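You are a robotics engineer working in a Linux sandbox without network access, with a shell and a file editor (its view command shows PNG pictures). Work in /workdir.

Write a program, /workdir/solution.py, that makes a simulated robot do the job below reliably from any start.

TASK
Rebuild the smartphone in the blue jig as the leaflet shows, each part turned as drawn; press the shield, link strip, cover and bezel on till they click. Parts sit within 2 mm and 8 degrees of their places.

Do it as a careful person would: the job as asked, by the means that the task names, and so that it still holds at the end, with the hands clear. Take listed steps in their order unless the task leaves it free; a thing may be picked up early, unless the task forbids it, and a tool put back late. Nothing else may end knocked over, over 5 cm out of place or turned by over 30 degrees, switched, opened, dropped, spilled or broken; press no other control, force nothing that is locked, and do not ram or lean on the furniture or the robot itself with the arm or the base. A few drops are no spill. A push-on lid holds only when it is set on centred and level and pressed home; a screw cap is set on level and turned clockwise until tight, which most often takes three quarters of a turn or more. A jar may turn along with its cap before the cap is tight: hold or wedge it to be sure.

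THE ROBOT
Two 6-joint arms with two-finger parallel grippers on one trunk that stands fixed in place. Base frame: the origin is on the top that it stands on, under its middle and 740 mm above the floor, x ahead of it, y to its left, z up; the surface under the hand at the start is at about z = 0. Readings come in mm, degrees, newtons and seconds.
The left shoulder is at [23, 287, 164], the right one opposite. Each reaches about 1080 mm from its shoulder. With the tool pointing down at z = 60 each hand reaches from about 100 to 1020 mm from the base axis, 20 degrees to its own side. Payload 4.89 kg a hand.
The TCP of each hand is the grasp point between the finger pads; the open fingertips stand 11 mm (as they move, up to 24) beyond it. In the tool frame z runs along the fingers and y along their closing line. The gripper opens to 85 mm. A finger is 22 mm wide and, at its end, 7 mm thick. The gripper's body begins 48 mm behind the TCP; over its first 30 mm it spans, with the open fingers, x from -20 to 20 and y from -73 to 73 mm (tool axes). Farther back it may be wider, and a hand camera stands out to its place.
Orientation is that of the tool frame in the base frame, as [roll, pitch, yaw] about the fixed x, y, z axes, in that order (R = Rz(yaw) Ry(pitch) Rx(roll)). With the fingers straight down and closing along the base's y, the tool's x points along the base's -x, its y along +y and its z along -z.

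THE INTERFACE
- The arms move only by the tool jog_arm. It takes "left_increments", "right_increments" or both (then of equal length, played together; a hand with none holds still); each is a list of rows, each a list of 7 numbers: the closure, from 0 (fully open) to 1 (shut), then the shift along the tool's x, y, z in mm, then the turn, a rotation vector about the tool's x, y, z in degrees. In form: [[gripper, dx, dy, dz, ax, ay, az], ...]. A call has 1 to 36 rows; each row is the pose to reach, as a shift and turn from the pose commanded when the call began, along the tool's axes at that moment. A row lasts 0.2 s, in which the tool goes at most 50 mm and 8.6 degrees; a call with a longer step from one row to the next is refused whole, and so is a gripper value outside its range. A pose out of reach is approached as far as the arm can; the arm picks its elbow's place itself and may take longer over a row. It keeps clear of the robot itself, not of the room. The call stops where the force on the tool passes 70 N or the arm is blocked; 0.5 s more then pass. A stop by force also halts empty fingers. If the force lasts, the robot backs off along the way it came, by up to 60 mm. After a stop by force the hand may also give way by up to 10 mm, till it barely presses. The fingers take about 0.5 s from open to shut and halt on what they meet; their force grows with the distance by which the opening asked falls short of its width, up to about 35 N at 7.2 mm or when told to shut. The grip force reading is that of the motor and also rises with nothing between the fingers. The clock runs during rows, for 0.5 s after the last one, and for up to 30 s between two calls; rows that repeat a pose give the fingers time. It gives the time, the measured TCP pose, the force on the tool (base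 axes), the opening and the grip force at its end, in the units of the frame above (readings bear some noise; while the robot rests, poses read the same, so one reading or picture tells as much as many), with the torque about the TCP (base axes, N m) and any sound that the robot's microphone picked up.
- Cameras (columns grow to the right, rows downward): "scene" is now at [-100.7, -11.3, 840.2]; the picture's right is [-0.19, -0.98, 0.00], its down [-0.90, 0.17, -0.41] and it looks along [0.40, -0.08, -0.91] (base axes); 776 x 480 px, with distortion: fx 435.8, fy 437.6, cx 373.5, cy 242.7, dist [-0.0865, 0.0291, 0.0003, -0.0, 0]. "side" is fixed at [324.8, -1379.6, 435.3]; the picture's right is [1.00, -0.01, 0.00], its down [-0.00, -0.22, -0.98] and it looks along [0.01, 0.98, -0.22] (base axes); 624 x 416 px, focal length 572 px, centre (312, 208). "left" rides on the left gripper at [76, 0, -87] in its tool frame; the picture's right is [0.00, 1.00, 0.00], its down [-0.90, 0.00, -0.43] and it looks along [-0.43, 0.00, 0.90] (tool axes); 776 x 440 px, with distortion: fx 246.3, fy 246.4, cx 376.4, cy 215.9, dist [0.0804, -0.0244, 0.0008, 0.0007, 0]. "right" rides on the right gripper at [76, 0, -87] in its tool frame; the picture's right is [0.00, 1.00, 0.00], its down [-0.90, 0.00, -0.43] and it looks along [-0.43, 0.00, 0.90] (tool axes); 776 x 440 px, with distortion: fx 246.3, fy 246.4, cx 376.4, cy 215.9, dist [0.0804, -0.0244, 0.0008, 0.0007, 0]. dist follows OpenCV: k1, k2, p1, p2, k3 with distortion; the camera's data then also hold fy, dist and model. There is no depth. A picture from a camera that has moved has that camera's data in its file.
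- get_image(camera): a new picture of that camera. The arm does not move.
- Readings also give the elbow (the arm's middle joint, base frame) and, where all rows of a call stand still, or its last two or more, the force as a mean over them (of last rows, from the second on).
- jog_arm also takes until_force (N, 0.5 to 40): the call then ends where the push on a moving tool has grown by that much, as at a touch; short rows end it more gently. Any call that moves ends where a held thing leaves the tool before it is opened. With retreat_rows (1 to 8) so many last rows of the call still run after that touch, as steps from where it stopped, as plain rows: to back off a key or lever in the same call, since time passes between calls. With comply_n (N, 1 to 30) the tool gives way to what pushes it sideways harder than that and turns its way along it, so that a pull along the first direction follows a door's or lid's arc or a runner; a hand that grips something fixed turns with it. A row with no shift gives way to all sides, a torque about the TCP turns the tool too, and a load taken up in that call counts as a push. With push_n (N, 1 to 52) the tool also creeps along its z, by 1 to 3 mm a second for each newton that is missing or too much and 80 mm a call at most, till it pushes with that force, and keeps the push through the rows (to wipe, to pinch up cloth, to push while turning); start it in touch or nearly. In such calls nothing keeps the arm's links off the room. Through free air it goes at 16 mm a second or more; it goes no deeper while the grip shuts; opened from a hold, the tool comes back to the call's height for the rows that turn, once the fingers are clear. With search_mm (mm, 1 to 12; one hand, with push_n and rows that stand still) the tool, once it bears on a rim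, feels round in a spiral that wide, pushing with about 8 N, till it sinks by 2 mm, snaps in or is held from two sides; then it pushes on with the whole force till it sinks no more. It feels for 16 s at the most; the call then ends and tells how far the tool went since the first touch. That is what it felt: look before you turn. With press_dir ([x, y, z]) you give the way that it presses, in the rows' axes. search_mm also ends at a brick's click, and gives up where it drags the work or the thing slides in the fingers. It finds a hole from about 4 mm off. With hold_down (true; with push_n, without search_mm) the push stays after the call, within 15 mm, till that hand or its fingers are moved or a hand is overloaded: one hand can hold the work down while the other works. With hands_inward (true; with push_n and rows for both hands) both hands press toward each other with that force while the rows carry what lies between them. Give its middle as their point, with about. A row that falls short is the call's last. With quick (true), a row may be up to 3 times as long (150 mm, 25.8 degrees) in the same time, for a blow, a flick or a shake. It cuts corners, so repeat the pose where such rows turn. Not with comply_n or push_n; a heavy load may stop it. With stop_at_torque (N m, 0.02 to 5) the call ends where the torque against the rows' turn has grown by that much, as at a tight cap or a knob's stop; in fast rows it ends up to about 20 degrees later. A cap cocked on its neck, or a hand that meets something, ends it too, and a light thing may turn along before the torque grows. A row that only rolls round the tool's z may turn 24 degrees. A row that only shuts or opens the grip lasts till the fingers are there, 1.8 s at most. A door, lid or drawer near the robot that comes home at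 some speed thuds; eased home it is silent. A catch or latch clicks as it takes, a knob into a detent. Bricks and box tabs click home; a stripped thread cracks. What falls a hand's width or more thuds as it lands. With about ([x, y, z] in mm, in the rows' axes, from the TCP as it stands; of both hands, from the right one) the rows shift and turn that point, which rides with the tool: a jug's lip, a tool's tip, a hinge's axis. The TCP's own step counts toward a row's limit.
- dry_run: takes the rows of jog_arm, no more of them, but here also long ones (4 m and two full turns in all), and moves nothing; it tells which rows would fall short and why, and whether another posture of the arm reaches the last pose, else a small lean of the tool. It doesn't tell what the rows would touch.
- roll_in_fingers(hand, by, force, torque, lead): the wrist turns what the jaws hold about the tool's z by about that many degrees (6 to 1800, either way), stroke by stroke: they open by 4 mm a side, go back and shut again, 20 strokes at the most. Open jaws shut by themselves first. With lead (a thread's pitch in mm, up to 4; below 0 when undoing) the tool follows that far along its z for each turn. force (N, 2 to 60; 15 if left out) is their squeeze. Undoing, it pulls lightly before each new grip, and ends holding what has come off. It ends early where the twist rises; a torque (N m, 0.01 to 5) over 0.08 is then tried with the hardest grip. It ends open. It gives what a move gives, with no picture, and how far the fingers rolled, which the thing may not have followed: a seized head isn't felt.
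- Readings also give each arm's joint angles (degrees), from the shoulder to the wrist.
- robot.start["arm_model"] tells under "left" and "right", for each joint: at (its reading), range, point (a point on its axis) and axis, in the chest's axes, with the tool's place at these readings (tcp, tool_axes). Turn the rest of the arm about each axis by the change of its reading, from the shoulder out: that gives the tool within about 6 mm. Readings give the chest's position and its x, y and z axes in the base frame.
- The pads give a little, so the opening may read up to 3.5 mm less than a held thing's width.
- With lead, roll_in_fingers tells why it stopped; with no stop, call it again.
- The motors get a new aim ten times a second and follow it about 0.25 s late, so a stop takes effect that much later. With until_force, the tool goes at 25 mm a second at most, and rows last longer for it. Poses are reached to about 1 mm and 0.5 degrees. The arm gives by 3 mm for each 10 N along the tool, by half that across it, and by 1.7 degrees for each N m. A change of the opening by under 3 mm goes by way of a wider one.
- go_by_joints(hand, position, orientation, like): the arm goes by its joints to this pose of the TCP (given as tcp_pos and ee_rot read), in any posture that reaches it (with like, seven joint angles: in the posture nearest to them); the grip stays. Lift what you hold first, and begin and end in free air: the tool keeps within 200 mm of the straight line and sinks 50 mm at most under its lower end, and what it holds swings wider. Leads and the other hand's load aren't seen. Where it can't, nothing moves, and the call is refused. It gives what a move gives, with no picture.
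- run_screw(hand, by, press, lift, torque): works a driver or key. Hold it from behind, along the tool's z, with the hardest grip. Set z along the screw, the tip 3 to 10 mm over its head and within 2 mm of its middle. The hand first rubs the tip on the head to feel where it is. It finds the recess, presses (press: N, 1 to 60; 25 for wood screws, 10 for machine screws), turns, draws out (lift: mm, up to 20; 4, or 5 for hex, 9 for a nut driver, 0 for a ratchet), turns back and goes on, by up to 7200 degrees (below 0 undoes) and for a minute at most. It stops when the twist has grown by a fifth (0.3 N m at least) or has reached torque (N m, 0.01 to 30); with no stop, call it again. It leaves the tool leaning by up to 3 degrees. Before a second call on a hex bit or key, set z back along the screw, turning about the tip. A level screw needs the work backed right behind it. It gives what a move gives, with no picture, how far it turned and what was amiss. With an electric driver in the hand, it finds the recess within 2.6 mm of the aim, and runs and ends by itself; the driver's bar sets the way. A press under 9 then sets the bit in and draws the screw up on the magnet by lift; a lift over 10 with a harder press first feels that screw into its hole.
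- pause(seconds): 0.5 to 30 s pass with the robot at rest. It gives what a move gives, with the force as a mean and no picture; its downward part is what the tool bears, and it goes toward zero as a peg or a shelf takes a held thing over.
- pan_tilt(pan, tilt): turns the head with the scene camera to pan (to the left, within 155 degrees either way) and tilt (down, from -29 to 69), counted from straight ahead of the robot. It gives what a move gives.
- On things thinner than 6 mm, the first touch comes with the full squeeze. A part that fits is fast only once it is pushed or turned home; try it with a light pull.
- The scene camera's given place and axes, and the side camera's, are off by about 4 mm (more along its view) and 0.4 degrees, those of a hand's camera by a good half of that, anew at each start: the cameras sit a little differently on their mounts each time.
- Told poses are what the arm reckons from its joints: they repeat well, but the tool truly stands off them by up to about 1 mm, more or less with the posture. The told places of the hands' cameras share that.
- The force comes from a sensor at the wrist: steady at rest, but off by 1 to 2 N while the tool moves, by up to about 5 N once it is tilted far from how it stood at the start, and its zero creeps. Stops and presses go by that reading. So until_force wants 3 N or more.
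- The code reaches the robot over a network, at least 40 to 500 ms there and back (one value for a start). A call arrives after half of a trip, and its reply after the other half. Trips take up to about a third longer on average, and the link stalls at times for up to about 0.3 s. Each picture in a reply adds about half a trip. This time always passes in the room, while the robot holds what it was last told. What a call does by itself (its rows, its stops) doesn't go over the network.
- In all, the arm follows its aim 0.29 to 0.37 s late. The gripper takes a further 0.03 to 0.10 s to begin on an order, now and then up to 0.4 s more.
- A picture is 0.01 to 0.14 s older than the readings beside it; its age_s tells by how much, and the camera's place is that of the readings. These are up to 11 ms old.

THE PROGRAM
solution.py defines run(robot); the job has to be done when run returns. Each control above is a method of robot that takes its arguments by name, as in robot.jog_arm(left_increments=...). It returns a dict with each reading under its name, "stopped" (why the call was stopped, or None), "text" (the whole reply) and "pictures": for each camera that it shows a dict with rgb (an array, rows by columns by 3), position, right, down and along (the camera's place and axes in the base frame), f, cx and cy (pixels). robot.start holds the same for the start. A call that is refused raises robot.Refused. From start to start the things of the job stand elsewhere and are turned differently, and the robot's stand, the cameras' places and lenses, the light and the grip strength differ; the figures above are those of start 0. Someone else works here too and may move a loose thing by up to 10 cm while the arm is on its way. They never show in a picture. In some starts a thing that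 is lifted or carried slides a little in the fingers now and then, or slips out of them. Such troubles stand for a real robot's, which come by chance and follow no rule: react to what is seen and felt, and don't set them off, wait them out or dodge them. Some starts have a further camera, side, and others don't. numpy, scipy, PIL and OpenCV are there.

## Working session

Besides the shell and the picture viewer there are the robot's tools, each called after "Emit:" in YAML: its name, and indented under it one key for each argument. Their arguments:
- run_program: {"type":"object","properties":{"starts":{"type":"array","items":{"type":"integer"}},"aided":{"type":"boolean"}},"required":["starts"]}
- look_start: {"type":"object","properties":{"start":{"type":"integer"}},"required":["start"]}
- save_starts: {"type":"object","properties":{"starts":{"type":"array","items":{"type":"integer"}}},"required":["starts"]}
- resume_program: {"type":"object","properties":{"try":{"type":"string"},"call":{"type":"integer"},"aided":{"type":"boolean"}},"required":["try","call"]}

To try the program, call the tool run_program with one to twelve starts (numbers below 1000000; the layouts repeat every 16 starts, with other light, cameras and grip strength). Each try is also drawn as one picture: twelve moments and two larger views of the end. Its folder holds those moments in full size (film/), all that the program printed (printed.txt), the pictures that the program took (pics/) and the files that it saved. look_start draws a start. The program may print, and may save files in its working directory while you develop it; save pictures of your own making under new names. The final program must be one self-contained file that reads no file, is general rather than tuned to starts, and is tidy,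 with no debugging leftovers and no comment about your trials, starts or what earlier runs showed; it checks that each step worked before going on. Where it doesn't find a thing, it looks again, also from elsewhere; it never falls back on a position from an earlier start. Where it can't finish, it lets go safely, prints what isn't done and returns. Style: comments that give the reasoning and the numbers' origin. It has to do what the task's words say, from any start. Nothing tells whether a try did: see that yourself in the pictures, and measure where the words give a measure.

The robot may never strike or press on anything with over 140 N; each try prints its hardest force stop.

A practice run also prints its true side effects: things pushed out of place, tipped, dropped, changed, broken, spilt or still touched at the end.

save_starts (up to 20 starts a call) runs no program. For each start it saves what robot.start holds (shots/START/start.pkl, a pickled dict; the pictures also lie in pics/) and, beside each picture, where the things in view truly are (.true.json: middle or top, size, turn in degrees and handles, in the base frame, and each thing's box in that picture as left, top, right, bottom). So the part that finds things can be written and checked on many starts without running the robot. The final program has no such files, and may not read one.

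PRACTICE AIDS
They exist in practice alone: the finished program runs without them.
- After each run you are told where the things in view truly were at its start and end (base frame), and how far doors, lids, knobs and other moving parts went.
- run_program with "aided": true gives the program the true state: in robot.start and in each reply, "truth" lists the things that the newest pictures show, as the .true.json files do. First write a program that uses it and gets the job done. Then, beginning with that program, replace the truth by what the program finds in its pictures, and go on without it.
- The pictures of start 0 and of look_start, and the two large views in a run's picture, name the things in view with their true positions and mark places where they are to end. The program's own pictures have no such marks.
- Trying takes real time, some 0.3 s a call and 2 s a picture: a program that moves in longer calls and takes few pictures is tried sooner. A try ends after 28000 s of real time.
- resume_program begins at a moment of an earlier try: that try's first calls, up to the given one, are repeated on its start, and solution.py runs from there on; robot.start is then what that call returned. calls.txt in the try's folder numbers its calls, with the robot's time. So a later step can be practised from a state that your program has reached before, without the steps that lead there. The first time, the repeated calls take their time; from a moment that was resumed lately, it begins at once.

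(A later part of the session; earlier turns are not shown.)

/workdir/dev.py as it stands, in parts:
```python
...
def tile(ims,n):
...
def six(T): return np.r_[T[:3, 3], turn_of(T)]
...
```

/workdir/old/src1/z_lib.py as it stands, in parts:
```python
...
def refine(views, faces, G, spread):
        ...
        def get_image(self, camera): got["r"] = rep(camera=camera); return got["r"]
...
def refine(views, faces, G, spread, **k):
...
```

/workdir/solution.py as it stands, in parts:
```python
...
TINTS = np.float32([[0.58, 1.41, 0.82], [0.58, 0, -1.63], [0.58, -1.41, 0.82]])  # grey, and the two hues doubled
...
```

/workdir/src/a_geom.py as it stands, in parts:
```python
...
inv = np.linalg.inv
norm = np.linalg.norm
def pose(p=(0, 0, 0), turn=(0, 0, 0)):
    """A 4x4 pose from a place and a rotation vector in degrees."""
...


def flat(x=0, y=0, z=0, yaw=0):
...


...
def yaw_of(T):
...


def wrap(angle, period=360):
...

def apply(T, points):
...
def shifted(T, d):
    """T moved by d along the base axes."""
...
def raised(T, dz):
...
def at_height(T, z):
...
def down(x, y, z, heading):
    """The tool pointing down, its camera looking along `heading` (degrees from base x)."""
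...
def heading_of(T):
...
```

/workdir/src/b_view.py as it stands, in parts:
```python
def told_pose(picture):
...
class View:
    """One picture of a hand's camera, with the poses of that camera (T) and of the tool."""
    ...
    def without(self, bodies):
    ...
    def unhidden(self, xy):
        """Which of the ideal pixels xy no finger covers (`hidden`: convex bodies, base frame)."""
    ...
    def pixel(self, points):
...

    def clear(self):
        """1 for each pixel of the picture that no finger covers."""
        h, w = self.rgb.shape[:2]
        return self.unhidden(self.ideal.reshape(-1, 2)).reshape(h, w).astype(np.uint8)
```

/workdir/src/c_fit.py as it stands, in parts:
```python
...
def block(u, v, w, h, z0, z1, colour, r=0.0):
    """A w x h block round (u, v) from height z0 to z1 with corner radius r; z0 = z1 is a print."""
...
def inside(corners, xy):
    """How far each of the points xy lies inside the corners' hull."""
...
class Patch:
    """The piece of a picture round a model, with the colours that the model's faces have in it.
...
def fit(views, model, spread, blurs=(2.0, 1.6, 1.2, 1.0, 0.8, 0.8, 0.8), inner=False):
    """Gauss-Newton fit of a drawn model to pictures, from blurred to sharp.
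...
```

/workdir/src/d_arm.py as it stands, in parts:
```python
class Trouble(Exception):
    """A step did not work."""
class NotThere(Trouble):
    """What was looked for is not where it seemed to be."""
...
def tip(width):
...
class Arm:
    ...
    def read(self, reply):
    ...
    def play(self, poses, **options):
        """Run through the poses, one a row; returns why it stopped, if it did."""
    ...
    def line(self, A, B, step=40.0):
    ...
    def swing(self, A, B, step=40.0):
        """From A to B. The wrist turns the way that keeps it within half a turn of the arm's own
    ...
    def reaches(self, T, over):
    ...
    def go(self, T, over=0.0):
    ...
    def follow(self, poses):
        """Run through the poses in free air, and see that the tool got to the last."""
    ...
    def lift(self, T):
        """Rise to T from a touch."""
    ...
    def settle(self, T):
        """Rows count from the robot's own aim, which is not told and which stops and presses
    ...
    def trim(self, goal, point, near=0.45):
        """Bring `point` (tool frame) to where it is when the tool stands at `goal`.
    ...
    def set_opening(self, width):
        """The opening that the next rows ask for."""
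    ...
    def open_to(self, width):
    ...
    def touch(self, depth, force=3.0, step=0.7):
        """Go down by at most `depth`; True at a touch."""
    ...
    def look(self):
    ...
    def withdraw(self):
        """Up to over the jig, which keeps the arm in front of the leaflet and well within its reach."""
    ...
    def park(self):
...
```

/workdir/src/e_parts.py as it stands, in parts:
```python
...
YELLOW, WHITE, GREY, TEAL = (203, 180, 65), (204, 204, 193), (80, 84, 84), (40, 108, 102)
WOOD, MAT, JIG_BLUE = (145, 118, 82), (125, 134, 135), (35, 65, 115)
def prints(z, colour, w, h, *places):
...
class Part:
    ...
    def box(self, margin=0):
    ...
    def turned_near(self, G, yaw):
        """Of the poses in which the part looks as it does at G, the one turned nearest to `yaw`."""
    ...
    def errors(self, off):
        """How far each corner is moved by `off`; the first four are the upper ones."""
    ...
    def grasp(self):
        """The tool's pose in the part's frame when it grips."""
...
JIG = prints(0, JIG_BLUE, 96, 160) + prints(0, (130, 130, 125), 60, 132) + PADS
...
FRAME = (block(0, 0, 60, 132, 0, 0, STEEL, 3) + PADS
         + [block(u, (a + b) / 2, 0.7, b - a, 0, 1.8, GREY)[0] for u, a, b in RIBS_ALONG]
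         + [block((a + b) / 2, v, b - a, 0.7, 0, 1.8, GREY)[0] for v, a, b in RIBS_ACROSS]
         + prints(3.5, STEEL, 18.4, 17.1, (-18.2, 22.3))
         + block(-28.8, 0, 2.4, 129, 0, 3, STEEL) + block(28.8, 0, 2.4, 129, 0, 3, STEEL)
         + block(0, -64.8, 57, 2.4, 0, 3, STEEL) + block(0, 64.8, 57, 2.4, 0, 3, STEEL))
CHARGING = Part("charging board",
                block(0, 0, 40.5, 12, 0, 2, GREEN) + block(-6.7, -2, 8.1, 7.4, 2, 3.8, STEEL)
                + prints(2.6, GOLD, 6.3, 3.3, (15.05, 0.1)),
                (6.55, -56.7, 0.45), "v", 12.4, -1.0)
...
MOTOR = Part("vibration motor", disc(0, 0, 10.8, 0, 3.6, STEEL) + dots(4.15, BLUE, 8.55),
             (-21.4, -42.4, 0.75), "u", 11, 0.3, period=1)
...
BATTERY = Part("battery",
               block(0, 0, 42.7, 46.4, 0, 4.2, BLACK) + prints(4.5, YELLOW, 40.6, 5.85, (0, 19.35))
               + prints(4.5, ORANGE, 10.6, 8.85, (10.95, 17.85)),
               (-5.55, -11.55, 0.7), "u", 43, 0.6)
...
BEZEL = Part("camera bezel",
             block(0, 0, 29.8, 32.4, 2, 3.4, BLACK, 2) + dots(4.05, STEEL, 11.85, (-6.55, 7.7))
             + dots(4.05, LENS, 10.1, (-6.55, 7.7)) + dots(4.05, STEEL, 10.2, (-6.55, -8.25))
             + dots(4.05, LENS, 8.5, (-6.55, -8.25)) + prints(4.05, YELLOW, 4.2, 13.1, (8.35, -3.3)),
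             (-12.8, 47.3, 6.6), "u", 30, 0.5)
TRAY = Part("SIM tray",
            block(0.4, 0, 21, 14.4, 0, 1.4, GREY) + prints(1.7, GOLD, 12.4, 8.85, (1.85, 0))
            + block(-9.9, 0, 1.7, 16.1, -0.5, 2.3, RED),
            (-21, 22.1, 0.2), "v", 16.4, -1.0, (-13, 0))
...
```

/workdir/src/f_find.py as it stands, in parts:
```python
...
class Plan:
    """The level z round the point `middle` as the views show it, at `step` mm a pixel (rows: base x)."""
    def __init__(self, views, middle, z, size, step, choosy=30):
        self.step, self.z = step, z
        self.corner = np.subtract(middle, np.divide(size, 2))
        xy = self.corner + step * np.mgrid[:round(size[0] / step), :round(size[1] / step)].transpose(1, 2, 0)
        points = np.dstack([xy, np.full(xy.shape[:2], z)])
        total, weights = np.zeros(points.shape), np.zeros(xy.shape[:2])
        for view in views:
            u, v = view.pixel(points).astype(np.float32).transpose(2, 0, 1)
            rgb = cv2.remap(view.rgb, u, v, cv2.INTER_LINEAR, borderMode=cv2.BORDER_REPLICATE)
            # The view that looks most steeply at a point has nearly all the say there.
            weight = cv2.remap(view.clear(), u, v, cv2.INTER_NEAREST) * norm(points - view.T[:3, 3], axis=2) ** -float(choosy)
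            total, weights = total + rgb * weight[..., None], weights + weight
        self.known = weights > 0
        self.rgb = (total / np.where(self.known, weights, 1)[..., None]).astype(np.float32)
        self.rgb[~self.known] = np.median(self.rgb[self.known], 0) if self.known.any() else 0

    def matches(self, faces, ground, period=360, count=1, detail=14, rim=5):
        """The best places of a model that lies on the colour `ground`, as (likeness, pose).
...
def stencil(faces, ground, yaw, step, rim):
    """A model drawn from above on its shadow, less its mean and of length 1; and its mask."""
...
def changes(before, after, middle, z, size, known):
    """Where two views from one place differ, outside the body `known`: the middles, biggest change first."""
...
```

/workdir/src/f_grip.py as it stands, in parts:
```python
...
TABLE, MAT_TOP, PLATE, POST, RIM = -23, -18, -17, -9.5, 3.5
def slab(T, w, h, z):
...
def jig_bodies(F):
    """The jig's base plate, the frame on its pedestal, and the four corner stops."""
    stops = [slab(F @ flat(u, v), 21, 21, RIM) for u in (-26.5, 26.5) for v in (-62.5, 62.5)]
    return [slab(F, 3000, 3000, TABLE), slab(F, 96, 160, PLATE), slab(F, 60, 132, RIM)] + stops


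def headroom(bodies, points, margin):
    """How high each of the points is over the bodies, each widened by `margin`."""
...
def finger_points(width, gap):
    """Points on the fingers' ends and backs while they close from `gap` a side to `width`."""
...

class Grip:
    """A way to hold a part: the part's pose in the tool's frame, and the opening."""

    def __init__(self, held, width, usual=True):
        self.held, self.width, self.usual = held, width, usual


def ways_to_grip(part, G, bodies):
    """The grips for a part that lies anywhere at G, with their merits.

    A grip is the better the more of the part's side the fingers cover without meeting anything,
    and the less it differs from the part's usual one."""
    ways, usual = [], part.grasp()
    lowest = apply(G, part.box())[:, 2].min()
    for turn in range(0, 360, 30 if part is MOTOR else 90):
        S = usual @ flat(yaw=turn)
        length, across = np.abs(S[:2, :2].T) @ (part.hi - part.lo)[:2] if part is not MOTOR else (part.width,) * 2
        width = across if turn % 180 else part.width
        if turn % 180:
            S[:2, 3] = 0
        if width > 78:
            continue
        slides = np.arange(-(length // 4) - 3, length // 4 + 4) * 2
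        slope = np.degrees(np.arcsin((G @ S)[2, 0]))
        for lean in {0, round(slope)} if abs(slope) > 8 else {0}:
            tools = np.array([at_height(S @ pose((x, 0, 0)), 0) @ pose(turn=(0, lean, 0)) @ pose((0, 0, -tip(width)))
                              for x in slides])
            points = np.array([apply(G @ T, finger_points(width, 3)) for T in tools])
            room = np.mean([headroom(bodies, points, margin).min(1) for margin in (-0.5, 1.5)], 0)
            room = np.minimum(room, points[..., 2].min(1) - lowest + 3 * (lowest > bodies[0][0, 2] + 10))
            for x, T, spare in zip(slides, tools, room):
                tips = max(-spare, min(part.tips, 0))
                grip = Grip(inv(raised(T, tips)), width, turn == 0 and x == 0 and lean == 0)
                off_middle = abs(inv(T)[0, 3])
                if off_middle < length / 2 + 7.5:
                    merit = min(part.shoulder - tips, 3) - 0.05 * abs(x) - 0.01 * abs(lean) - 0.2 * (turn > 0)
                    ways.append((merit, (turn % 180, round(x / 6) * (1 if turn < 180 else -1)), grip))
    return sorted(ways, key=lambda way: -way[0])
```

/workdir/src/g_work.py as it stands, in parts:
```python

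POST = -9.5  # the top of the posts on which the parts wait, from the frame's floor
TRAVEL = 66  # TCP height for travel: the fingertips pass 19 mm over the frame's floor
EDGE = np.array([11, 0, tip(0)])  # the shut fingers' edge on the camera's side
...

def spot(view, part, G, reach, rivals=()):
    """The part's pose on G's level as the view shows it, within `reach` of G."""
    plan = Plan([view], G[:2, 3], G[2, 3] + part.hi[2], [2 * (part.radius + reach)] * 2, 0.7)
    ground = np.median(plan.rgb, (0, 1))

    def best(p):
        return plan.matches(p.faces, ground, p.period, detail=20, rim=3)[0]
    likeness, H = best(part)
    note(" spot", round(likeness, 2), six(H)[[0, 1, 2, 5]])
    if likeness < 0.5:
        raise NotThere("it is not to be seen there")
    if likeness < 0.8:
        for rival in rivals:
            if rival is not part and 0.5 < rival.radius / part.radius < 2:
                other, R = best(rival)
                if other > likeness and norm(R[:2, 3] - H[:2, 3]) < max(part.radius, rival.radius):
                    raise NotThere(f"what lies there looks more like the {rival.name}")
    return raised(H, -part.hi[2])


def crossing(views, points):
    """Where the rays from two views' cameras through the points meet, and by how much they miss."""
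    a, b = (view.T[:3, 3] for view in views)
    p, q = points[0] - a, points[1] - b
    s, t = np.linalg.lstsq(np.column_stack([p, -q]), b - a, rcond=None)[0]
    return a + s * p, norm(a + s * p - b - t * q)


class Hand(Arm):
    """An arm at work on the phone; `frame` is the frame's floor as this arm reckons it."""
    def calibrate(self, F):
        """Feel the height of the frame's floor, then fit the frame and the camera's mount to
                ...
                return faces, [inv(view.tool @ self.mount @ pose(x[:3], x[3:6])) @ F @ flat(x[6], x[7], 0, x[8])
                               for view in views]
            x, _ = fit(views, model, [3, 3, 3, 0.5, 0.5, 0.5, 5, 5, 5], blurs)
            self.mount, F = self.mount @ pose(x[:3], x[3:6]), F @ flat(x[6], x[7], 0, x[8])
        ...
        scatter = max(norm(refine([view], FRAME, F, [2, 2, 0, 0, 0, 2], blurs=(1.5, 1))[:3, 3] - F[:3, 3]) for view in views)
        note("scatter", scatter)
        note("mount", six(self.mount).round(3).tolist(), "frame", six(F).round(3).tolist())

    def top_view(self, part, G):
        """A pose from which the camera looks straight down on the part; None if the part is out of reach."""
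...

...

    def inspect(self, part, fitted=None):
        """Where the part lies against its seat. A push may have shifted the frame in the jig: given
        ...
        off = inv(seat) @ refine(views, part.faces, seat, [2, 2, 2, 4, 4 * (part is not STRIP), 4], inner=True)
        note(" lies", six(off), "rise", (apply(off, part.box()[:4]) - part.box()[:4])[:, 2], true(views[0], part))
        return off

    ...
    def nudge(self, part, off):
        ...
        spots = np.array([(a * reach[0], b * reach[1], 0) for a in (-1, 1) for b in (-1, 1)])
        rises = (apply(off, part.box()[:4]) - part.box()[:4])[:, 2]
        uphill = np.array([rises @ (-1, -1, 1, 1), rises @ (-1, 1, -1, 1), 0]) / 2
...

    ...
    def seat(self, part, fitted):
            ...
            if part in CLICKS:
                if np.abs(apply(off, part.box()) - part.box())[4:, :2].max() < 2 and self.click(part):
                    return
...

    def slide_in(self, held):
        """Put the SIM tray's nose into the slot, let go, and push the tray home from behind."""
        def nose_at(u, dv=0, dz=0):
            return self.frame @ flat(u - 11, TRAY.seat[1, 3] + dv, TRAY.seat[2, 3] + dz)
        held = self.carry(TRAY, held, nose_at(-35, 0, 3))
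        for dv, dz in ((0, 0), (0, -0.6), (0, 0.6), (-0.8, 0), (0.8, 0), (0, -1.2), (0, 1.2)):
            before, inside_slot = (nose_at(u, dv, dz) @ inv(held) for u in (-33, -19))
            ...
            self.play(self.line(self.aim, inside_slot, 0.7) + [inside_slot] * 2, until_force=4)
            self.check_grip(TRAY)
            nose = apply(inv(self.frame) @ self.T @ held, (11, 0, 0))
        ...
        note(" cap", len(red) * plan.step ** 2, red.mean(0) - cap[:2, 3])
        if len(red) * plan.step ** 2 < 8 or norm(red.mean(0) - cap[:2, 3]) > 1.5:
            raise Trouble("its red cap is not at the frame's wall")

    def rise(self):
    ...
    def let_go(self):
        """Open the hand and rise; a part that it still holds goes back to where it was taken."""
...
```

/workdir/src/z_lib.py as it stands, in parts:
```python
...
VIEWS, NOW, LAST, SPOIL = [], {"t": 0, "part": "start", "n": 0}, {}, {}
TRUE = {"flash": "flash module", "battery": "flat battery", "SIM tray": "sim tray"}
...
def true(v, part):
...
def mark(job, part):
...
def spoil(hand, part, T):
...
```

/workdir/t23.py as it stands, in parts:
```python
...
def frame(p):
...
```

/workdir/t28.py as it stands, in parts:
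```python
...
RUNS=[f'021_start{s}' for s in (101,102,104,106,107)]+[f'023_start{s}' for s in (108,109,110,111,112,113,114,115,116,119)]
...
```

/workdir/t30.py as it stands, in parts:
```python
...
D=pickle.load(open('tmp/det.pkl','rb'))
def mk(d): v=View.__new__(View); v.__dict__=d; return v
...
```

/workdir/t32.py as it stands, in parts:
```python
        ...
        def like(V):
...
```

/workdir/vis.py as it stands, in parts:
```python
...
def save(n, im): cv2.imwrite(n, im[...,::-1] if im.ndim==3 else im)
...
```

```bash
cd /workdir && python3 - <<'E'
p='src/b_view.py'; s=open(p).read()
a=s.index("    def clear(self)")
s=s[:a]+'''    def colours(self, points):
        """The picture's colours at a grid of points, and which of these it shows."""
        uv, c = self.pixel(points).astype(np.float32), apply(inv(self.T), points).reshape(-1, 3)
        shown = ((uv >= 0) & (uv <= np.subtract(self.rgb.shape[1::-1], 1))).all(2)
        shown &= self.unhidden(self.f * c[:, :2] / np.maximum(c[:, 2:], 1e-3)).reshape(shown.shape)
        return cv2.remap(self.rgb, uv[..., 0], uv[..., 1], cv2.INTER_LINEAR), shown
'''
open(p,'w').write(s)
p='src/f_find.py'; s=open(p).read()
a=s.index("            u, v = view.pixel"); b=s.index("            total, weights = total")
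s=s[:a]+'''            rgb, shown = view.colours(points)
            weight = shown * norm(points - view.T[:3, 3], axis=2) ** -float(choosy)
'''+s[b:]
open(p,'w').write(s)

p='src/f_grip.py'; s=open(p).read()
s=s.replace('''    """The jig's base plate, the frame on its pedestal, and the four corner stops."""''','''    """The table, the jig's base plate and four corner stops, and the frame."""''')
s=s.replace("slab(F, 96, 160, PLATE), slab(F, 60, 132, RIM)] + stops","slab(F, 96, 160, PLATE)] + stops + [apply(F, face[0]) for face in FRAME]")
s=s.replace("stops = [slab(F @ flat(u, v), 21, 21, RIM) for u in (-26.5, 26.5) for v in (-62.5, 62.5)]",
 "stops = [slab(F @ flat(a * u, b * v), w, h, RIM) for a in (-1, 1) for b in (-1, 1)\n             for u, v, w, h in ((33.5, 62.5, 7, 21), (26.5, 69.5, 21, 7))]")
a=s.index("class Grip:")
s=s[:a]+'''class Grip:
    """A way to hold a part: its pose in the tool's frame, and the opening."""

    def __init__(self, part, held, width, usual):
        self.part, self.held, self.width, self.usual = part, held, width, usual

    def points(self):
        """The fingers' ends and the part's corners, in the tool's frame."""
        return np.vstack([finger_points(self.width, 1.5), apply(self.held, self.part.box())])


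def ways_to_grip(part, G, bodies):
    """The grips for a part that lies anyhow at G, the best first, and each with a name for its like.

    A grip is the better the more of the part's side the fingers cover without meeting anything,
    and the less it differs from the part's usual one."""
    ways = []
    lowest = apply(G, part.box())[:, 2].min()
    if lowest > bodies[0][0, 2] + 10:
        lowest -= 3  # it is up on something, and the fingers may reach under its level
    for turn in range(0, 360, 30 if part is MOTOR else 90):
        S = part.grasp() @ flat(yaw=turn)
        length, width = np.abs(S[:2, :2].T) @ (part.hi - part.lo)[:2]
        if turn % 180 and part is not MOTOR:
            S[:2, 3] = 0
        else:
            width = part.width
        if width > 78:
            continue
        slides = [x for x in range(-80, 81, 2) if abs((S @ pose((x, 0, 0)))[:2, 3] @ S[:2, 0]) < length / 2 + 7.5]
        slope = np.degrees(np.arcsin((G @ S)[2, 0]))
        for lean in (0, -slope) if abs(slope) > 8 else (0,):
            tools = [at_height(S @ pose((x, 0, 0)), 0) @ pose(turn=(0, lean, 0)) @ pose((0, 0, -tip(width))) for x in slides]
            points = np.array([apply(G @ T, finger_points(width, 3)) for T in tools])
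            room = [np.minimum(headroom(bodies, points, margin), points[..., 2] - lowest).min(1) for margin in (0, 1.5)]
            for x, T, tips in zip(slides, tools, np.maximum(-np.transpose(room), min(part.tips, 0))):
                merit = np.clip(part.shoulder - tips, -1, 3).mean() - 0.04 * abs(x) - 0.01 * abs(lean) - 0.2 * (turn > 0)
                if part.shoulder - tips[0] > 0.5:
                    grip = Grip(part, inv(raised(T, tips[0])), width, turn == 0 and x == 0 and lean == 0)
                    ways.append((merit, (turn % 180, round(T[:2, 3].sum() / 6)), grip))
    return [way[1:] for way in sorted(ways, key=lambda way: -way[0])]
'''
open(p,'w').write(s)

p='src/g_work.py'; s=open(p).read()
s=s.replace("POST = -9.5  # the top of the posts on which the parts wait, from the frame's floor\n","")
a=s.index("def spot("); b=s.index("def crossing(")
s=s[:a]+'''def spot(plans, part, rivals=()):
    """The part's pose, in the one of the plans that shows it best."""
    def best(p, plan):
        return plan.matches(p.faces, np.median(plan.rgb, (0, 1)), p.period, detail=20, rim=3)[0]
    (likeness, H), plan = max(((best(part, plan), plan) for plan in plans), key=lambda found: found[0][0])
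    note(" spot", round(likeness, 2), six(H)[[0, 1, 2, 5]])
    if likeness < 0.5:
        raise NotThere("it is not to be seen there")
    if likeness < 0.8:
        for rival in rivals:
            if rival is not part and 0.5 < rival.radius / part.radius < 2:
                other, R = best(rival, plan)
                if other > likeness and norm(R[:2, 3] - H[:2, 3]) < max(part.radius, rival.radius):
                    raise NotThere(f"what lies there looks more like the {rival.name}")
    return raised(H, -part.hi[2])


'''+s[b:]
a=s.index("    def top_view("); b=s.index("    def inspect(")
s=s[:a]+'''    def clear_of_leaflet(self, T, G):
        """The leaflet stands behind the jig and the mats and leans back; hand and camera stay in front of both."""
        limit = max(self.frame[0, 3] + 60, G[0, 3] + 25)
        return T[0, 3] < limit and (T @ self.mount)[0, 3] < limit + 35

    def viewpoints(self, part, G, heading, sides=(0,)):
        """Poses from which the camera looks straight down on the part and from so far to its sides;
        None if the arm reaches none."""
        for turn in (0, 90, -90, 180):
            over = down(*G[:2, 3], TRAVEL + part.radius / 2, heading + turn)
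            poses = [over @ pose((part.radius / 2 - 70, side, 0)) for side in sides]
            if all(self.clear_of_leaflet(T, G) and self.reaches(T, TRAVEL) for T in poses):
                return poses
        return None

    def overlook(self, part, G):
        """A view of the whole way from G to the phone, for comparing with later. The camera is 300
        over the table and sees 85 back from its place, and much farther ahead and to the sides."""
        u, v, _ = apply(inv(self.frame), G[:3, 3])
        self.set_opening(85)
        for nearer in (0, 50, 100):
            T = self.frame @ down(u / 2, min(v - part.radius + nearer, -80) + 125, 195, 90)
            if self.reaches(T, TRAVEL):
                break
        self.go(T, TRAVEL)
        return self.look()

    def measure(self, part, G, top, rivals):
        """The pose of a part on its post, from a view straight down and a slanted one from over its grasp."""
        def plans(view, G):
            return [Plan([view], G[:2, 3], G[2, 3] + part.hi[2], [2 * part.radius + 40] * 2, 0.7)]
        self.set_opening(part.width + 24)
        self.go(top, TRAVEL)
        views = [self.look()]
        A = part.turned_near(spot(plans(views[0], G), part, rivals), yaw_of(G))
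        self.go(at_height(A @ part.grasp(), TRAVEL))
        views.append(self.look())
        B = spot(plans(views[1], A), part)
        middle, miss = crossing(views, [apply(T, (0, 0, part.hi[2])) for T in (A, B)])
        if miss > 4 or abs(middle[2] - part.hi[2] - G[2, 3]) > 6:
            raise NotThere("it is not on its post")
        H = flat(*middle[:2], middle[2] - part.hi[2], yaw_of(A))
        H = refine(views, part.faces, H, [3, 3, 3, 0, 0, 5 * (part.period > 1)], blurs=(4, 3, 2, 1.5, 1, 0.8, 0.8))
        note(part.name, "at", six(H)[[0, 1, 2, 5]], "rough", middle[2] - part.hi[2], miss, true(views[1], part))
        if abs(H[2, 3] - G[2, 3]) > 1.5:
            raise NotThere("it is not on its post")
        return at_height(H, G[2, 3])

    def examine(self, part, G, poses, rivals):
        """The pose of a part that lies anyhow near G. The views, laid over each other, agree only
        at its true level; from there a fit finds its tilt too."""
        self.set_opening(85)
        views = []
        for T in poses:
            self.go(T, TRAVEL)
            views.append(self.look())
        note(" truly", true(views[-1], part))
        phone = apply(self.frame, block(0, 0, 60, 132, -2, RIM, GREY)[0][0])
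        beside = [view.without([phone]) for view in views]
        H = spot([Plan(views if z > -3 else beside, G[:2, 3], self.frame[2, 3] + z, [3 * part.radius + 36] * 2, 0.7, 0)
                  for z in range(TABLE + 2, 16, 3)], part, rivals)
        views = views if H[2, 3] + part.hi[2] > self.frame[2, 3] - 3 else beside
        blurs = np.geomspace(max(3, part.radius / 8), 0.8, 8)
        for inner in (False, True):
            H = refine(views, part.faces, H, [3, 3, 3, 15, 15, 8 * (part.period > 1)], blurs=blurs[4 * inner:], inner=inner)
        note(part.name, "found at", six(H), "tilt", np.degrees(np.arccos(H[2, 2])))
        if np.ptp(apply(H, part.box())[:4, 2]) < 1.3:  # no more tilt than the fit's own scatter
            H = flat(*H[:3, 3], yaw_of(H))
        return part.turned_near(H, yaw_of(G))

    def slip(self, grip):
        """How far the held part lies from its place in the grip, along the tool's y and z."""
        def model(x):
            return grip.part.faces, [inv(self.mount) @ pose((0, x[0], x[1])) @ grip.held]
        return fit([self.look()], model, [1, 2], inner=True)[0]

    def check_grip(self, grip):
        if abs(self.width - grip.width) > 1.3:
            raise Trouble("it is not in the fingers")

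    def reach_down(self, grip, G, beyond=0.0):
        """Bring the open fingers round the part at G, feeling the way; True if they got deep enough."""
        T = G @ inv(grip.held)
        near = T @ pose((0, 0, -7))
        self.set_opening(grip.width + 6)
        self.go(raised(near, 20 * (beyond > 0)), TRAVEL)
        if self.play(self.line(self.aim, near, 4) + self.line(near, T @ pose((0, 0, beyond)), 1.4), until_force=4):
            note("   TOUCHED", (inv(T) @ self.T)[2, 3], self.force)
        return apply(inv(G) @ self.T, (0, 0, tip(grip.width)))[2] < grip.part.shoulder - 0.5

    def close_on(self, grip, G):
        """Shut the fingers on the part at G, and note where it then lies in them."""
        self.open_to(grip.width - 2.5)
        self.check_grip(grip)
        self.source = self.aim
        off = (inv(self.T) @ G - grip.held)[:3, 3]
        note(" grip", self.width, grip.width, self.force, "off", off)
        grip.held = shifted(grip.held, off * (1, 0, 1))  # the pads centre and square it
        grip.seen_at = self.slip(grip)
        return grip

    def take(self, part, G, on_post):
        """Grip the part at G; returns the grip."""
        if on_post:
            grip = Grip(part, inv(part.grasp()), part.width, True)
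            if self.reach_down(grip, G):
                return self.close_on(grip, G)
            self.rise()
        tried, seat = set(), self.frame @ part.seat
        for kind, grip in ways_to_grip(part, G, self.bodies):
            ends = [(H @ inv(grip.held), H) for H in (G, seat)]
            if kind not in tried and all(self.clear_of_leaflet(T, H) and self.reaches(T, TRAVEL) for T, H in ends):
                note(" way", kind, six(inv(grip.held))[:3] - (0, 0, tip(grip.width)), grip.usual, grip.width)
                if self.reach_down(grip, G, 0.7):
                    return self.close_on(grip, G)
                self.rise()
                tried.add(kind)
                if len(tried) == 4:
                    break
        raise Trouble("the fingers find no room round it")

    def carry(self, grip, G):
        """Bring the part to G, 4 mm over whatever is near, so that a fall would be short."""
        def skimming(T):
            points = apply(T, grip.points())
            room = min(headroom(self.bodies, points, 45).min() - 4, points[:, 2].min() - self.frame[2, 3])
            return raised(T, -room)
        T = G @ inv(grip.held)
        up, across = skimming(self.aim), [skimming(S) for S in self.swing(self.aim, T, 30)]
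        self.follow(drop(self, grip, self.line(self.aim, up) + [up] + across + self.line(across[-1], T) + [T] * 2))
        self.check_grip(grip)
        slid = self.slip(grip) - grip.seen_at
        note(" in hand", grip.seen_at, slid, self.width, true(VIEWS[-1], grip.part), six(self.T @ grip.held)[[0, 1, 2, 5]])
        if slid[1] > 1.0:
            note("   SLID")
            grip.held = shifted(grip.held, (0, 0, slid[1]))

    def release(self, grip):
        self.check_grip(grip)
        self.heard.clear()
        self.open_to(grip.width + 3)
        self.source = None
        self.play(self.line(self.aim, raised(self.aim, 12)))

    def place(self, grip):
        """Let the part drop into its pocket from as low as the fingers get: no finger fits in beside it."""
        def lowest():
            T = self.frame @ raised(grip.part.seat, 1.5) @ inv(grip.held)
            fingers = apply(T, finger_points(grip.width, 1.5))
            room = min(headroom(self.bodies, fingers, 0).min(), fingers[:, 2].min() - self.frame[2, 3] - RIM)
            return raised(T, max(0, 0.3 - room))
        self.carry(grip, raised(lowest(), 5) @ grip.held)
        T = lowest()
        T = spoil(self, grip.part, T)
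        self.lift(T)
        self.trim(T, grip.held[:3, 3], 0.55)
        note(" release at", six(inv(self.frame @ grip.part.seat) @ self.T @ grip.held), self.force)
        self.release(grip)

    def put_down(self, grip, G):
        self.carry(grip, raised(G, 5))
        self.touch(5, 4, 1.4)
        self.release(grip)

'''+s[b:]
s=s.replace('''    def slide_in(self, held):''','''    def slide_in(self, grip):''')
s=s.replace('''        held = self.carry(TRAY, held, nose_at(-35, 0, 3))
''','''        self.carry(grip, nose_at(-35, 0, 3))
        held = grip.held
''')
s=s.replace("self.check_grip(TRAY)","self.check_grip(grip)")
s=s.replace("((0, 0), (0, -0.6), (0, 0.6),","((0, 0), (0, 0.6), (0, -0.6),").replace("(0, -1.2), (0, 1.2)):","(0, 1.2), (0, -1.2)):")
s=s.replace("plan.step ** 2 < 8 or","plan.step ** 2 < 4 or")
s=s.replace("rises = (apply(off, part.box()[:4]) - part.box()[:4])[:, 2]","rises = part.errors(off)[:4, 2]")
s=s.replace("np.abs(apply(off, part.box()) - part.box())","np.abs(part.errors(off))")
s=s.replace("(apply(off, part.box()[:4]) - part.box()[:4])[:, 2]","part.errors(off)[:4, 2]")
s=s.replace('''        note("scatter", scatter)
''','''        note("scatter", scatter)
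        if scatter > 1:
            raise NotThere("the views of the frame do not agree")
''')
open(p,'w').write(s)
E
cat > src/h_job.py <<'E'


class Job:
    def __init__(self, robot):
        self.robot = robot
        self.left, self.right = Hand(robot, "left"), Hand(robot, "right")
        self.hand, self.fitted = None, []
        self.before = None  # a hand, and its view of the table before it last moved the present part

    def use(self, hand):
        """One arm works at a time; the other waits folded back, out of its way."""
        if hand is not self.hand:
            if self.hand:
                self.hand.withdraw()
                self.hand.park()
            self.hand = hand
            hand.withdraw()
        return hand

    def find_jig(self):
        for pan, tilt in ((-10, 62), (15, 55), (-35, 55)):
            self.robot.pan_tilt(pan=pan, tilt=tilt)
            picture = self.robot.get_image(camera="scene")["pictures"]["scene"]
            plan = Plan([View(picture, np.eye(4), told_pose(picture))], (400, 0), 23, (700, 1200), 2)
            likeness, F = plan.matches(JIG, WOOD, detail=28)[0]
            note("scene", likeness, six(F))
            if likeness > 0.5:
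                return F
        raise Trouble("the blue jig is not to be seen")

    def prepare(self):
        for hand in (self.left, self.right):
            hand.settle(hand.T)
            hand.park()
        F = self.find_jig()
        for hand in (self.right, self.left):
            self.use(hand).calibrate(F)
        self.take_stock(self.survey([-20]))

    def survey(self, rows):
        """Views of the table on both sides of the jig from above, in rows so far beyond the jig."""
        hand, views = self.use(self.left), []
        x, y = hand.frame[:2, 3]
        hand.set_opening(85)
        for k, dx in enumerate(rows):
            for dy in np.arange(300, -381, -85)[::(-1) ** k]:
                T = down(x + dx, y + dy, 120, -90)
                if hand.reaches(T, 120):
                    hand.go(T, 120)
                    views.append(hand.look())
        return views

    def plan(self, views, z, step):
        F = self.left.frame
        return Plan(views, F[:2, 3] - 30, F[2, 3] + z, (500, 900), step)

    def take_stock(self, views):
        """Find the two mats, and give each part its place on them, the surest matches first."""
        plan, self.mats = self.plan(views, MAT_TOP, 3), []
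        found = [(*match, w) for w in (170, 190)
                 for match in plan.matches(prints(0, MAT, w, 250), WOOD, 180, 2, detail=60, rim=4)]
        for _, M, w in sorted(found, key=lambda match: -match[0]):
            if len(self.mats) < 2 and all(inside(mat[:, :2], M[None, :2, 3]) < -50 for mat in self.mats):
                self.mats.append(slab(M, w, 250, 0))
                note("mat", _, six(M)[[0, 1, 5]], w)
        plan, self.posts = self.plan(views, POST + 3.5, 1.2), {}
        found = [(likeness + any(inside(mat[:, :2], G[None, :2, 3]) > 0 for mat in self.mats), part, G)
                 for part in PARTS for likeness, G in plan.matches(part.faces, MAT, part.period, 8)]
        for _, part, G in sorted(found, key=lambda match: -match[0]):
            taken = [inside(apply(H, p.box(5))[:, :2], G[None, :2, 3]) > 0 for p, H in self.posts.items()]
            if part not in self.posts and not any(taken):
                self.posts[part] = at_height(G, self.left.frame[2, 3] + POST)
        # The parts on a mat lie turned alike, so a neighbour tells which way up a symmetric part is.
        for part, G in self.posts.items():
            beside = min((H for p, H in self.posts.items() if p.period == 360), key=lambda H: norm(H[:2, 3] - G[:2, 3]))
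            self.posts[part] = part.turned_near(G, yaw_of(beside))
            note("stock", part.name, six(self.posts[part])[[0, 1, 5]], true_any(part))
        self.places = dict(self.posts)

    def bodies(self, part):
        """All that is known to stand on the table but the part itself. A post is half as wide as its part."""
        F = self.hand.frame
        posts = [slab(G, *(p.hi - p.lo)[:2] / 2 + 1, 0) for p, G in self.posts.items()]
        others = [body for p, G in self.places.items() if p is not part
                  for body in p.bodies(F @ p.seat if p in self.fitted else G)]
        return jig_bodies(F) + self.mats + posts + others

    def guesses(self, part):
        """Places to look for the part: where the table has changed since it was taken, where it
        was last, and then wherever new surveys show something like it."""
        last = self.places.get(part, self.left.frame)
        if self.before:
            hand, before = self.before
            self.use(hand).set_opening(85)
            hand.go(before.tool, TRAVEL)
            middle = (last[:2, 3] + hand.frame[:2, 3]) / 2
            size = np.abs(last[:2, 3] - hand.frame[:2, 3]) + 260
            for G in changes(before, hand.look(), middle, hand.frame[2, 3] + POST, size, apply(last, part.box(3))):
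                yield G @ flat(yaw=yaw_of(last))
        yield last
        for rows in ([-20], [-110, 40]):
            plan = self.plan(self.survey(rows), POST, 1.2)
            others = [G for p, G in self.places.items() if p is not part and p not in self.fitted]
            found = [G for _, G in plan.matches(part.faces, MAT, part.period, 8)]
            yield from sorted(found, key=lambda G: any(norm(G[:2, 3] - H[:2, 3]) < 8 for H in others))[:3]

    def locate(self, part):
        """The part's pose and whether it is on its post; the hand that reaches it is then in use."""
        for G in self.guesses(part):
            note("guess", part.name, six(G)[[0, 1, 5]])
            for hand in (self.hand, self.right if self.hand is self.left else self.left):
                poses = self.use(hand).viewpoints(part, G, 180 * (G[0, 3] > hand.frame[0, 3] - 10), (-55, 55, 0))
                if poses and hand.reaches(at_height(G @ part.grasp(), 40), TRAVEL):
                    break
            else:
                continue
            before = hand, hand.overlook(part, G)
            top = hand.viewpoints(part, G, heading_of(G @ part.grasp())) if G is self.posts.get(part) else None
            for on_post in (True, False) if top else (False,):
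                try:
                    G = hand.measure(part, G, top[0], PARTS) if on_post else hand.examine(part, G, poses, PARTS)
                except NotThere as trouble:
                    note(" NOT THERE", trouble)
                    continue
                self.places[part], self.before, hand.bodies = G, before, self.bodies(part)
                if on_post:
                    self.posts[part] = G
                return G, on_post
        raise Trouble("it is nowhere to be seen")

    def install(self, part):
        self.before, helped = None, False
        for _ in range(ATTEMPTS):
            try:
                G, on_post = self.locate(part)
                hand = self.hand
                seat = hand.frame @ part.seat
                beside_seat = np.abs(part.errors(inv(seat) @ part.turned_near(G, yaw_of(seat)))[:, :2]).max() < 4
                if part is TRAY:
                    grip = hand.take(part, G, on_post)
                    if not grip.usual:
                        hand.put_down(grip, self.posts[part])
                        self.places[part], self.before = self.posts[part], None
                        continue
                    hand.slide_in(grip)
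                else:
                    if helped or not beside_seat:
                        hand.place(hand.take(part, G, on_post))
                    helped = True
                    hand.seat(part, self.fitted)
                self.fitted.append(part)
                return
            except Trouble as trouble:
                print(f"{part.name}: {trouble}")
                note("TROUBLE", str(trouble)[:150])
                self.hand.let_go()
                if "nowhere" in str(trouble): break
        raise Trouble("it could not be fitted")


ATTEMPTS = 6


def run(robot):
    job = Job(robot)
    try:
        job.prepare()
        for part in PARTS:
            mark(job, part)
            job.install(part)
        print("The phone is rebuilt.")
    except (Trouble, robot.Refused) as trouble:
        print(f"Stopped: {trouble}. Not fitted:", ", ".join(p.name for p in PARTS if p not in job.fitted))
    if job.hand:
        job.hand.let_go()
        job.hand.withdraw()
E
cat >> src/z_lib.py <<'E'
def true_any(part):
    t = LAST.get(TRUE.get(part.name, part.name))
    return t and (t["centre"], t["yaw"])
DROP, RNG = set(), np.random.default_rng(0)
def drop(hand, grip, poses):
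    if grip.part.name not in DROP: return poses
    DROP.discard(grip.part.name)
    k = int(RNG.integers(2, len(poses) - 1))
    rows = hand.rows(poses[:min(k + 2, 36)])
    for r in rows[hand.side + "_increments"][k:]: r[0] = max(0., 1 - (grip.width + 5) / 85)
    hand.read(hand.robot.jog_arm(**rows)); hand.aim = hand.T.copy(); hand.set_opening(grip.width + 5)
    note("   DROPPED row", k, "of", len(poses), poses[k][:3, 3], "frame", apply(inv(hand.frame), poses[k][:3, 3]))
    raise Trouble("dropped")
E
cat > src/z_dev.py <<'E'


def run(robot):
    global RNG, ATTEMPTS
    RNG = np.random.default_rng(int(abs(robot.start["left_tcp_pos"][0] * 10 + robot.start["pictures"]["left"]["rgb"].sum())))
    DROP.update(p.name for p in PARTS); ATTEMPTS = 3
    job = Job(robot)
    job.prepare()
    real = job.survey
    def none(rows): raise Trouble("it is nowhere to be seen")
    job.survey = none
    for part in PARTS:
        mark(job, part)
        try:
            job.install(part)
        except Trouble as t:
            note("FAILED", part.name, t)
        except Exception:
            import traceback; note("CRASH", traceback.format_exc()); job.hand.aim = job.hand.T.copy(); job.hand.let_go()
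    job.hand.let_go(); job.hand.withdraw()
E
./mk.sh; cat > t40.py <<'E'
from t30 import *
def note(*a): pass
def true_any(p): return None
def one(r):
    fr=D[r]['fr']; t=time.time()
    J=Job.__new__(Job); J.left=Hand.__new__(Hand); J.left.frame=flat(*fr,23,-90)
    J.take_stock([mk(v) for v in D[r]['V']])
    bad=[(p.name,six(J.posts[p])[[0,1,5]].round() if p in J.posts else None,six(D[r]['G'][p.name])[[0,1,5]].round()) for p in PARTS if p.name in D[r]['G'] and (p not in J.posts or norm(J.posts[p][:2,3]-D[r]['G'][p.name][:2,3])>5 or abs(wrap(yaw_of(J.posts[p])-yaw_of(D[r]['G'][p.name])))>25)]
    return r,len(D[r]['G']),bad,[np.round(norm(m[0]-m[1])) for m in J.mats],round(time.time()-t,1)
import dev; dev.note=note; dev.true_any=true_any
if __name__=='__main__':
    for r in Pool(2).map(one,RUNS): print(r)
E
python3 t40.py
```

```text
1309 solution.py
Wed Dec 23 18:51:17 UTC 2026
('021_start101', 16, [('charging board', array([ 174., -255.,  -42.]), array([ 170., -259.,  -71.])), ('earpiece', array([212., 100., -90.]), array([393.,  60., -87.])), ('SIM tray', array([392.,  61., -83.]), array([211., 101., -89.]))], [np.float64(190.0), np.float64(170.0)], 19.9)
('021_start102', 16, [('camera bezel', array([316., -75.,  90.]), array([273., 161., -90.]))], [np.float64(170.0), np.float64(190.0)], 19.1)
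('021_start104', 16, [('charging board', array([192.,  99., -74.]), array([  62., -240.,  -67.])), ('SIM tray', None, array([186., 106., -66.]))], [np.float64(170.0), np.float64(190.0)], 19.7)
('021_start106', 16, [], [np.float64(170.0), np.float64(190.0)], 18.9)
('021_start107', 16, [], [np.float64(170.0), np.float64(190.0)], 19.2)
('023_start108', 16, [], [np.float64(170.0), np.float64(190.0)], 20.7)
('023_start109', 16, [], [np.float64(170.0), np.float64(170.0)], 19.4)
('023_start110', 16, [], [np.float64(170.0), np.float64(190.0)], 21.0)
('023_start111', 16, [], [np.float64(170.0), np.float64(190.0)], 19.5)
('023_start112', 16, [('camera bezel', array([154., 126., -75.]), array([148., 126., -60.]))], [np.float64(170.0), np.float64(190.0)], 20.1)
('023_start113', 16, [], [np.float64(170.0), np.float64(190.0)], 18.9)
('023_start114', 16, [('charging board', array([  96., -236.,  -53.]), array([  89., -237.,  -76.]))], [np.float64(170.0), np.float64(190.0)], 20.1)
('023_start115', 16, [], [np.float64(170.0), np.float64(190.0)], 19.7)
('023_start116', 16, [('small camera', array([209., 223., -90.]), array([201., 223., -87.]))], [np.float64(170.0), np.float64(190.0)], 18.8)
('023_start119', 16, [('camera bezel', array([157., 117., -75.]), array([151., 117., -64.]))], [np.float64(170.0), np.float64(190.0)], 19.7)
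```

```bash
cd /workdir && cat > t41.py <<'E'
from t30 import *
from scipy.optimize import linear_sum_assignment
def one(a):
    r,detail,rim,z=a
    fr=D[r]['fr']; t=time.time()
    P=Plan([mk(v) for v in D[r]['V']],(fr[0]-30,fr[1]-30),z,(500,900),1.0); out={}
    for p in PARTS:
        G=D[r]['G'][p.name]; m=[(l,H) for l,H in P.matches(p.faces,MAT,p.period,10,detail=detail,rim=rim)]
        out[p.name]=[(l,six(H)[[0,1,5]]) for l,H in m]
    return out,time.time()-t
if __name__=='__main__':
  RES={}
  for cfg in ((14,5,17),(20,5,17),(20,3,16)):
    R=Pool(2).map(one,[(r,*cfg) for r in RUNS]); RES[cfg]=R; print(cfg,'time',np.mean([r[1] for r in R]))
    for p in PARTS:
        L=[]
        for r,(o,_) in zip(RUNS,R):
            G=D[r]['G']; 
            def who(x):
                d={n:norm(g[:2,3]-x[:2]) for n,g in G.items()}; n=min(d,key=d.get); return n if d[n]<12 else None
            tr=[l for l,x in o[p.name] if who(x)==p.name]; fa=[(l,who(x)) for l,x in o[p.name] if who(x) not in (p.name,None)]
            L.append((tr[0] if tr else 0, *(fa[0] if fa else (0,''))))
        w=min(L,key=lambda l:l[0]-l[1])
        print(f'  {p.name:17s} true {min(l[0] for l in L):.2f} {np.median([l[0] for l in L]):.2f} false {np.median([l[1] for l in L]):.2f} wrong {sum(l[1]>l[0] for l in L)} worst {w[0]:.2f} {w[1]:.2f} {w[2]}')
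  pickle.dump(RES,open('tmp/res41.pkl','wb'))
E
timeout 570 python3 t41.py
```

```text
(14, 5, 17) time 18.5624996026357
  charging board    true 0.47 0.53 false 0.49 wrong 3 worst 0.47 0.51 loudspeaker
  logic board       true 0.71 0.87 false 0.64 wrong 0 worst 0.71 0.56 camera bezel
  small camera      true 0.56 0.85 false 0.00 wrong 0 worst 0.85 0.57 headphone socket
  large camera      true 0.62 0.79 false 0.42 wrong 0 worst 0.62 0.45 logic board
  earpiece          true 0.68 0.81 false 0.64 wrong 0 worst 0.69 0.67 camera bezel
  selfie camera     true 0.73 0.84 false 0.53 wrong 0 worst 0.73 0.53 SIM tray
  flash             true 0.80 0.90 false 0.66 wrong 0 worst 0.80 0.67 SIM tray
  headphone socket  true 0.63 0.73 false 0.56 wrong 0 worst 0.63 0.56 vibration motor
  vibration motor   true 0.71 0.83 false 0.60 wrong 0 worst 0.71 0.63 headphone socket
  loudspeaker       true 0.68 0.75 false 0.57 wrong 0 worst 0.69 0.68 SIM tray
  battery           true 0.65 0.68 false 0.60 wrong 0 worst 0.67 0.64 camera bezel
  steel shield      true 0.75 0.84 false 0.53 wrong 0 worst 0.75 0.55 loudspeaker
  link strip        true 0.86 0.90 false 0.00 wrong 0 worst 0.86 0.00 
  back cover        true 0.65 0.69 false 0.00 wrong 0 worst 0.68 0.42 logic board
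  camera bezel      true 0.00 0.74 false 0.66 wrong 1 worst 0.00 0.53 charging board
  SIM tray          true 0.00 0.72 false 0.69 wrong 4 worst 0.00 0.71 selfie camera
(20, 5, 17) time 37.2437468846639
  charging board    true 0.44 0.50 false 0.48 wrong 6 worst 0.44 0.49 loudspeaker
  logic board       true 0.73 0.86 false 0.54 wrong 0 worst 0.73 0.49 small camera
  small camera      true 0.56 0.85 false 0.00 wrong 0 worst 0.85 0.57 headphone socket
  large camera      true 0.65 0.80 false 0.43 wrong 0 worst 0.65 0.46 logic board
  earpiece          true 0.68 0.81 false 0.64 wrong 0 worst 0.69 0.67 camera bezel
  selfie camera     true 0.73 0.84 false 0.53 wrong 0 worst 0.73 0.53 SIM tray
  flash             true 0.80 0.90 false 0.66 wrong 0 worst 0.80 0.67 SIM tray
  headphone socket  true 0.63 0.73 false 0.56 wrong 0 worst 0.63 0.56 vibration motor
  vibration motor   true 0.71 0.83 false 0.60 wrong 0 worst 0.71 0.63 headphone socket
  loudspeaker       true 0.74 0.79 false 0.57 wrong 0 worst 0.74 0.68 SIM tray
  battery           true 0.70 0.73 false 0.58 wrong 0 worst 0.71 0.62 camera bezel
  steel shield      true 0.73 0.84 false 0.55 wrong 0 worst 0.73 0.56 loudspeaker
  link strip        true 0.88 0.92 false 0.00 wrong 0 worst 0.88 0.00 
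  back cover        true 0.68 0.70 false 0.00 wrong 0 worst 0.70 0.41 logic board
  camera bezel      true 0.00 0.67 false 0.62 wrong 6 worst 0.00 0.50 earpiece
  SIM tray          true 0.00 0.75 false 0.67 wrong 3 worst 0.00 0.70 selfie camera
```

```bash
cd /workdir && cat > t42.py <<'E'
from t30 import *
ims=[]
for p in (CHARGING,TRAY,BEZEL,BATTERY):
    for r in RUNS[5:12]:
        fr=D[r]['fr']; G=D[r]['G'][p.name]
        P=Plan([mk(v) for v in D[r]['V']],G[:2,3],17,(70,70),0.5)
        ims.append(P.rgb.astype(np.uint8))
    sh,m=stencil(p.faces,MAT,yaw_of(G),0.5,10); a=sh@inv(TINTS); a=(a/np.abs(a).max()*100+128).astype(np.uint8); ims.append(a[:140,:140])
save('tmp/a.png',tile(ims,8))
E
python3 t42.py
```

```text
(no output)
```

View /workdir/tmp/a.png

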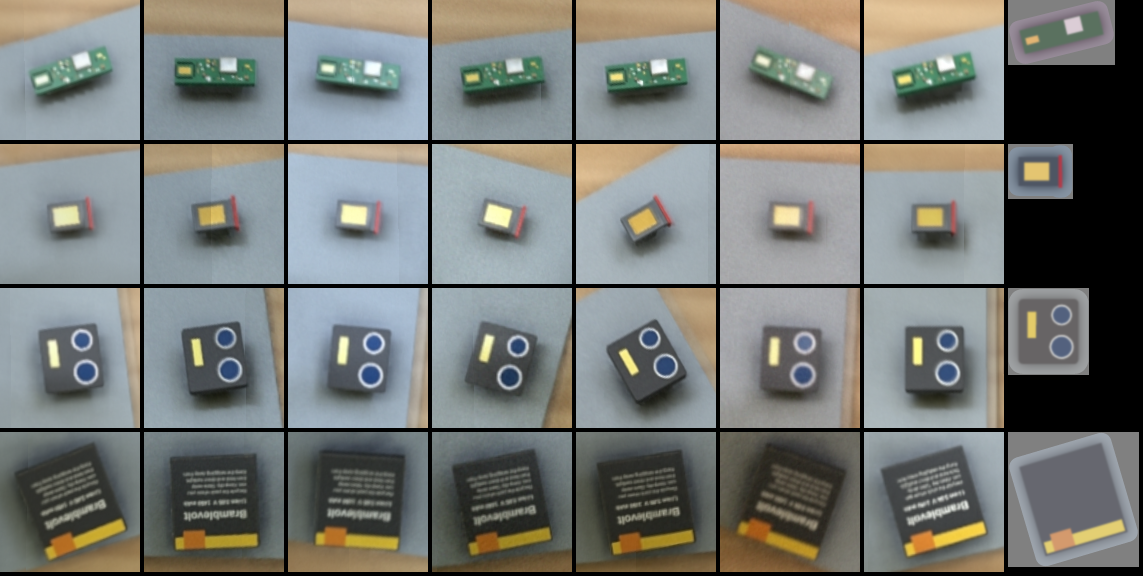

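```bash
cd /workdir && cat > t43.py <<'E'
from t30 import *
for p in PARTS:
    C=[];A=[]
    for r in RUNS:
        v=mk(D[r]['A'][p.name]); G=D[r]['G'][p.name]
        P=Patch(v,p.faces,inv(v.T)@G,0.8); C.append(P.colours); A.append(P.areas)
    C=np.median(C,0); A=np.median(A,0)
    print(p.name,'ground',C[0].round())
    print('   ',[(f[1].round().astype(int).tolist(),c.round().astype(int).tolist()) for f,c,a in zip(p.faces,C[1:],A[1:]) if a>25 and np.ptp(f[0][:,2])==0])
E
python3 t43.py
```

```text
charging board ground [112. 124. 130.]
    [([62, 104, 75], [78, 120, 92]), ([190, 195, 192], [211, 213, 210]), ([198, 172, 95], [216, 190, 103])]
logic board ground [109. 120. 127.]
    [([62, 104, 75], [60, 113, 83]), ([62, 104, 75], [69, 114, 86]), ([58, 60, 60], [57, 64, 62]), ([198, 172, 95], [242, 226, 139]), ([198, 172, 95], [227, 187, 98]), ([58, 60, 60], [74, 73, 73])]
small camera ground [122. 130. 136.]
    [([58, 60, 60], [63, 66, 68]), ([58, 60, 60], [69, 69, 75]), ([35, 57, 89], [43, 69, 109]), ([58, 60, 60], [13, 26, 49])]
large camera ground [114. 123. 127.]
    [([190, 195, 192], [205, 209, 214]), ([58, 60, 60], [59, 63, 68]), ([35, 57, 89], [43, 65, 105]), ([58, 60, 60], [14, 23, 42])]
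earpiece ground [109. 118. 124.]
    [([58, 60, 60], [52, 50, 51]), ([190, 195, 192], [215, 218, 215]), ([198, 172, 95], [207, 175, 99]), ([198, 172, 95], [213, 183, 104])]
selfie camera ground [120. 127. 134.]
    [([185, 118, 58], [203, 133, 73]), ([190, 195, 192], [220, 220, 225])]
flash ground [117. 120. 122.]
    [([204, 204, 193], [224, 217, 210]), ([203, 180, 65], [225, 187, 70])]
headphone socket ground [122. 135. 146.]
    [([55, 90, 147], [71, 111, 182]), ([198, 172, 95], [222, 186, 104])]
vibration motor ground [120. 131. 137.]
    [([190, 195, 192], [210, 211, 215]), ([55, 90, 147], [56, 98, 172])]
loudspeaker ground [107. 119. 127.]
    [([58, 60, 60], [63, 66, 71]), ([190, 195, 192], [235, 242, 245]), ([160, 62, 62], [182, 67, 67]), ([160, 62, 62], [179, 65, 65])]
battery ground [112. 122. 126.]
    [([58, 60, 60], [81, 84, 82]), ([203, 180, 65], [218, 191, 63]), ([185, 118, 58], [200, 126, 50])]
steel shield ground [126. 133. 140.]
    [([190, 195, 192], [211, 211, 207])]
link strip ground [115. 118. 121.]
    [([185, 118, 58], [212, 129, 64]), ([190, 195, 192], [142, 145, 133]), ([190, 195, 192], [251, 249, 248])]
back cover ground [124. 121. 113.]
    [([40, 108, 102], [46, 123, 120]), ([80, 84, 84], [62, 70, 68])]
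camera bezel ground [120. 126. 131.]
    [([58, 60, 60], [72, 74, 75]), ([190, 195, 192], [231, 239, 230]), ([35, 57, 89], [39, 64, 105]), ([190, 195, 192], [280, 286, 289]), ([35, 57, 89], [39, 65, 104]), ([203, 180, 65], [245, 230, 136])]
SIM tray ground [100. 105. 108.]
    [([80, 84, 84], [83, 83, 82]), ([198, 172, 95], [200, 167, 86]), ([160, 62, 62], [153, 69, 67])]
```

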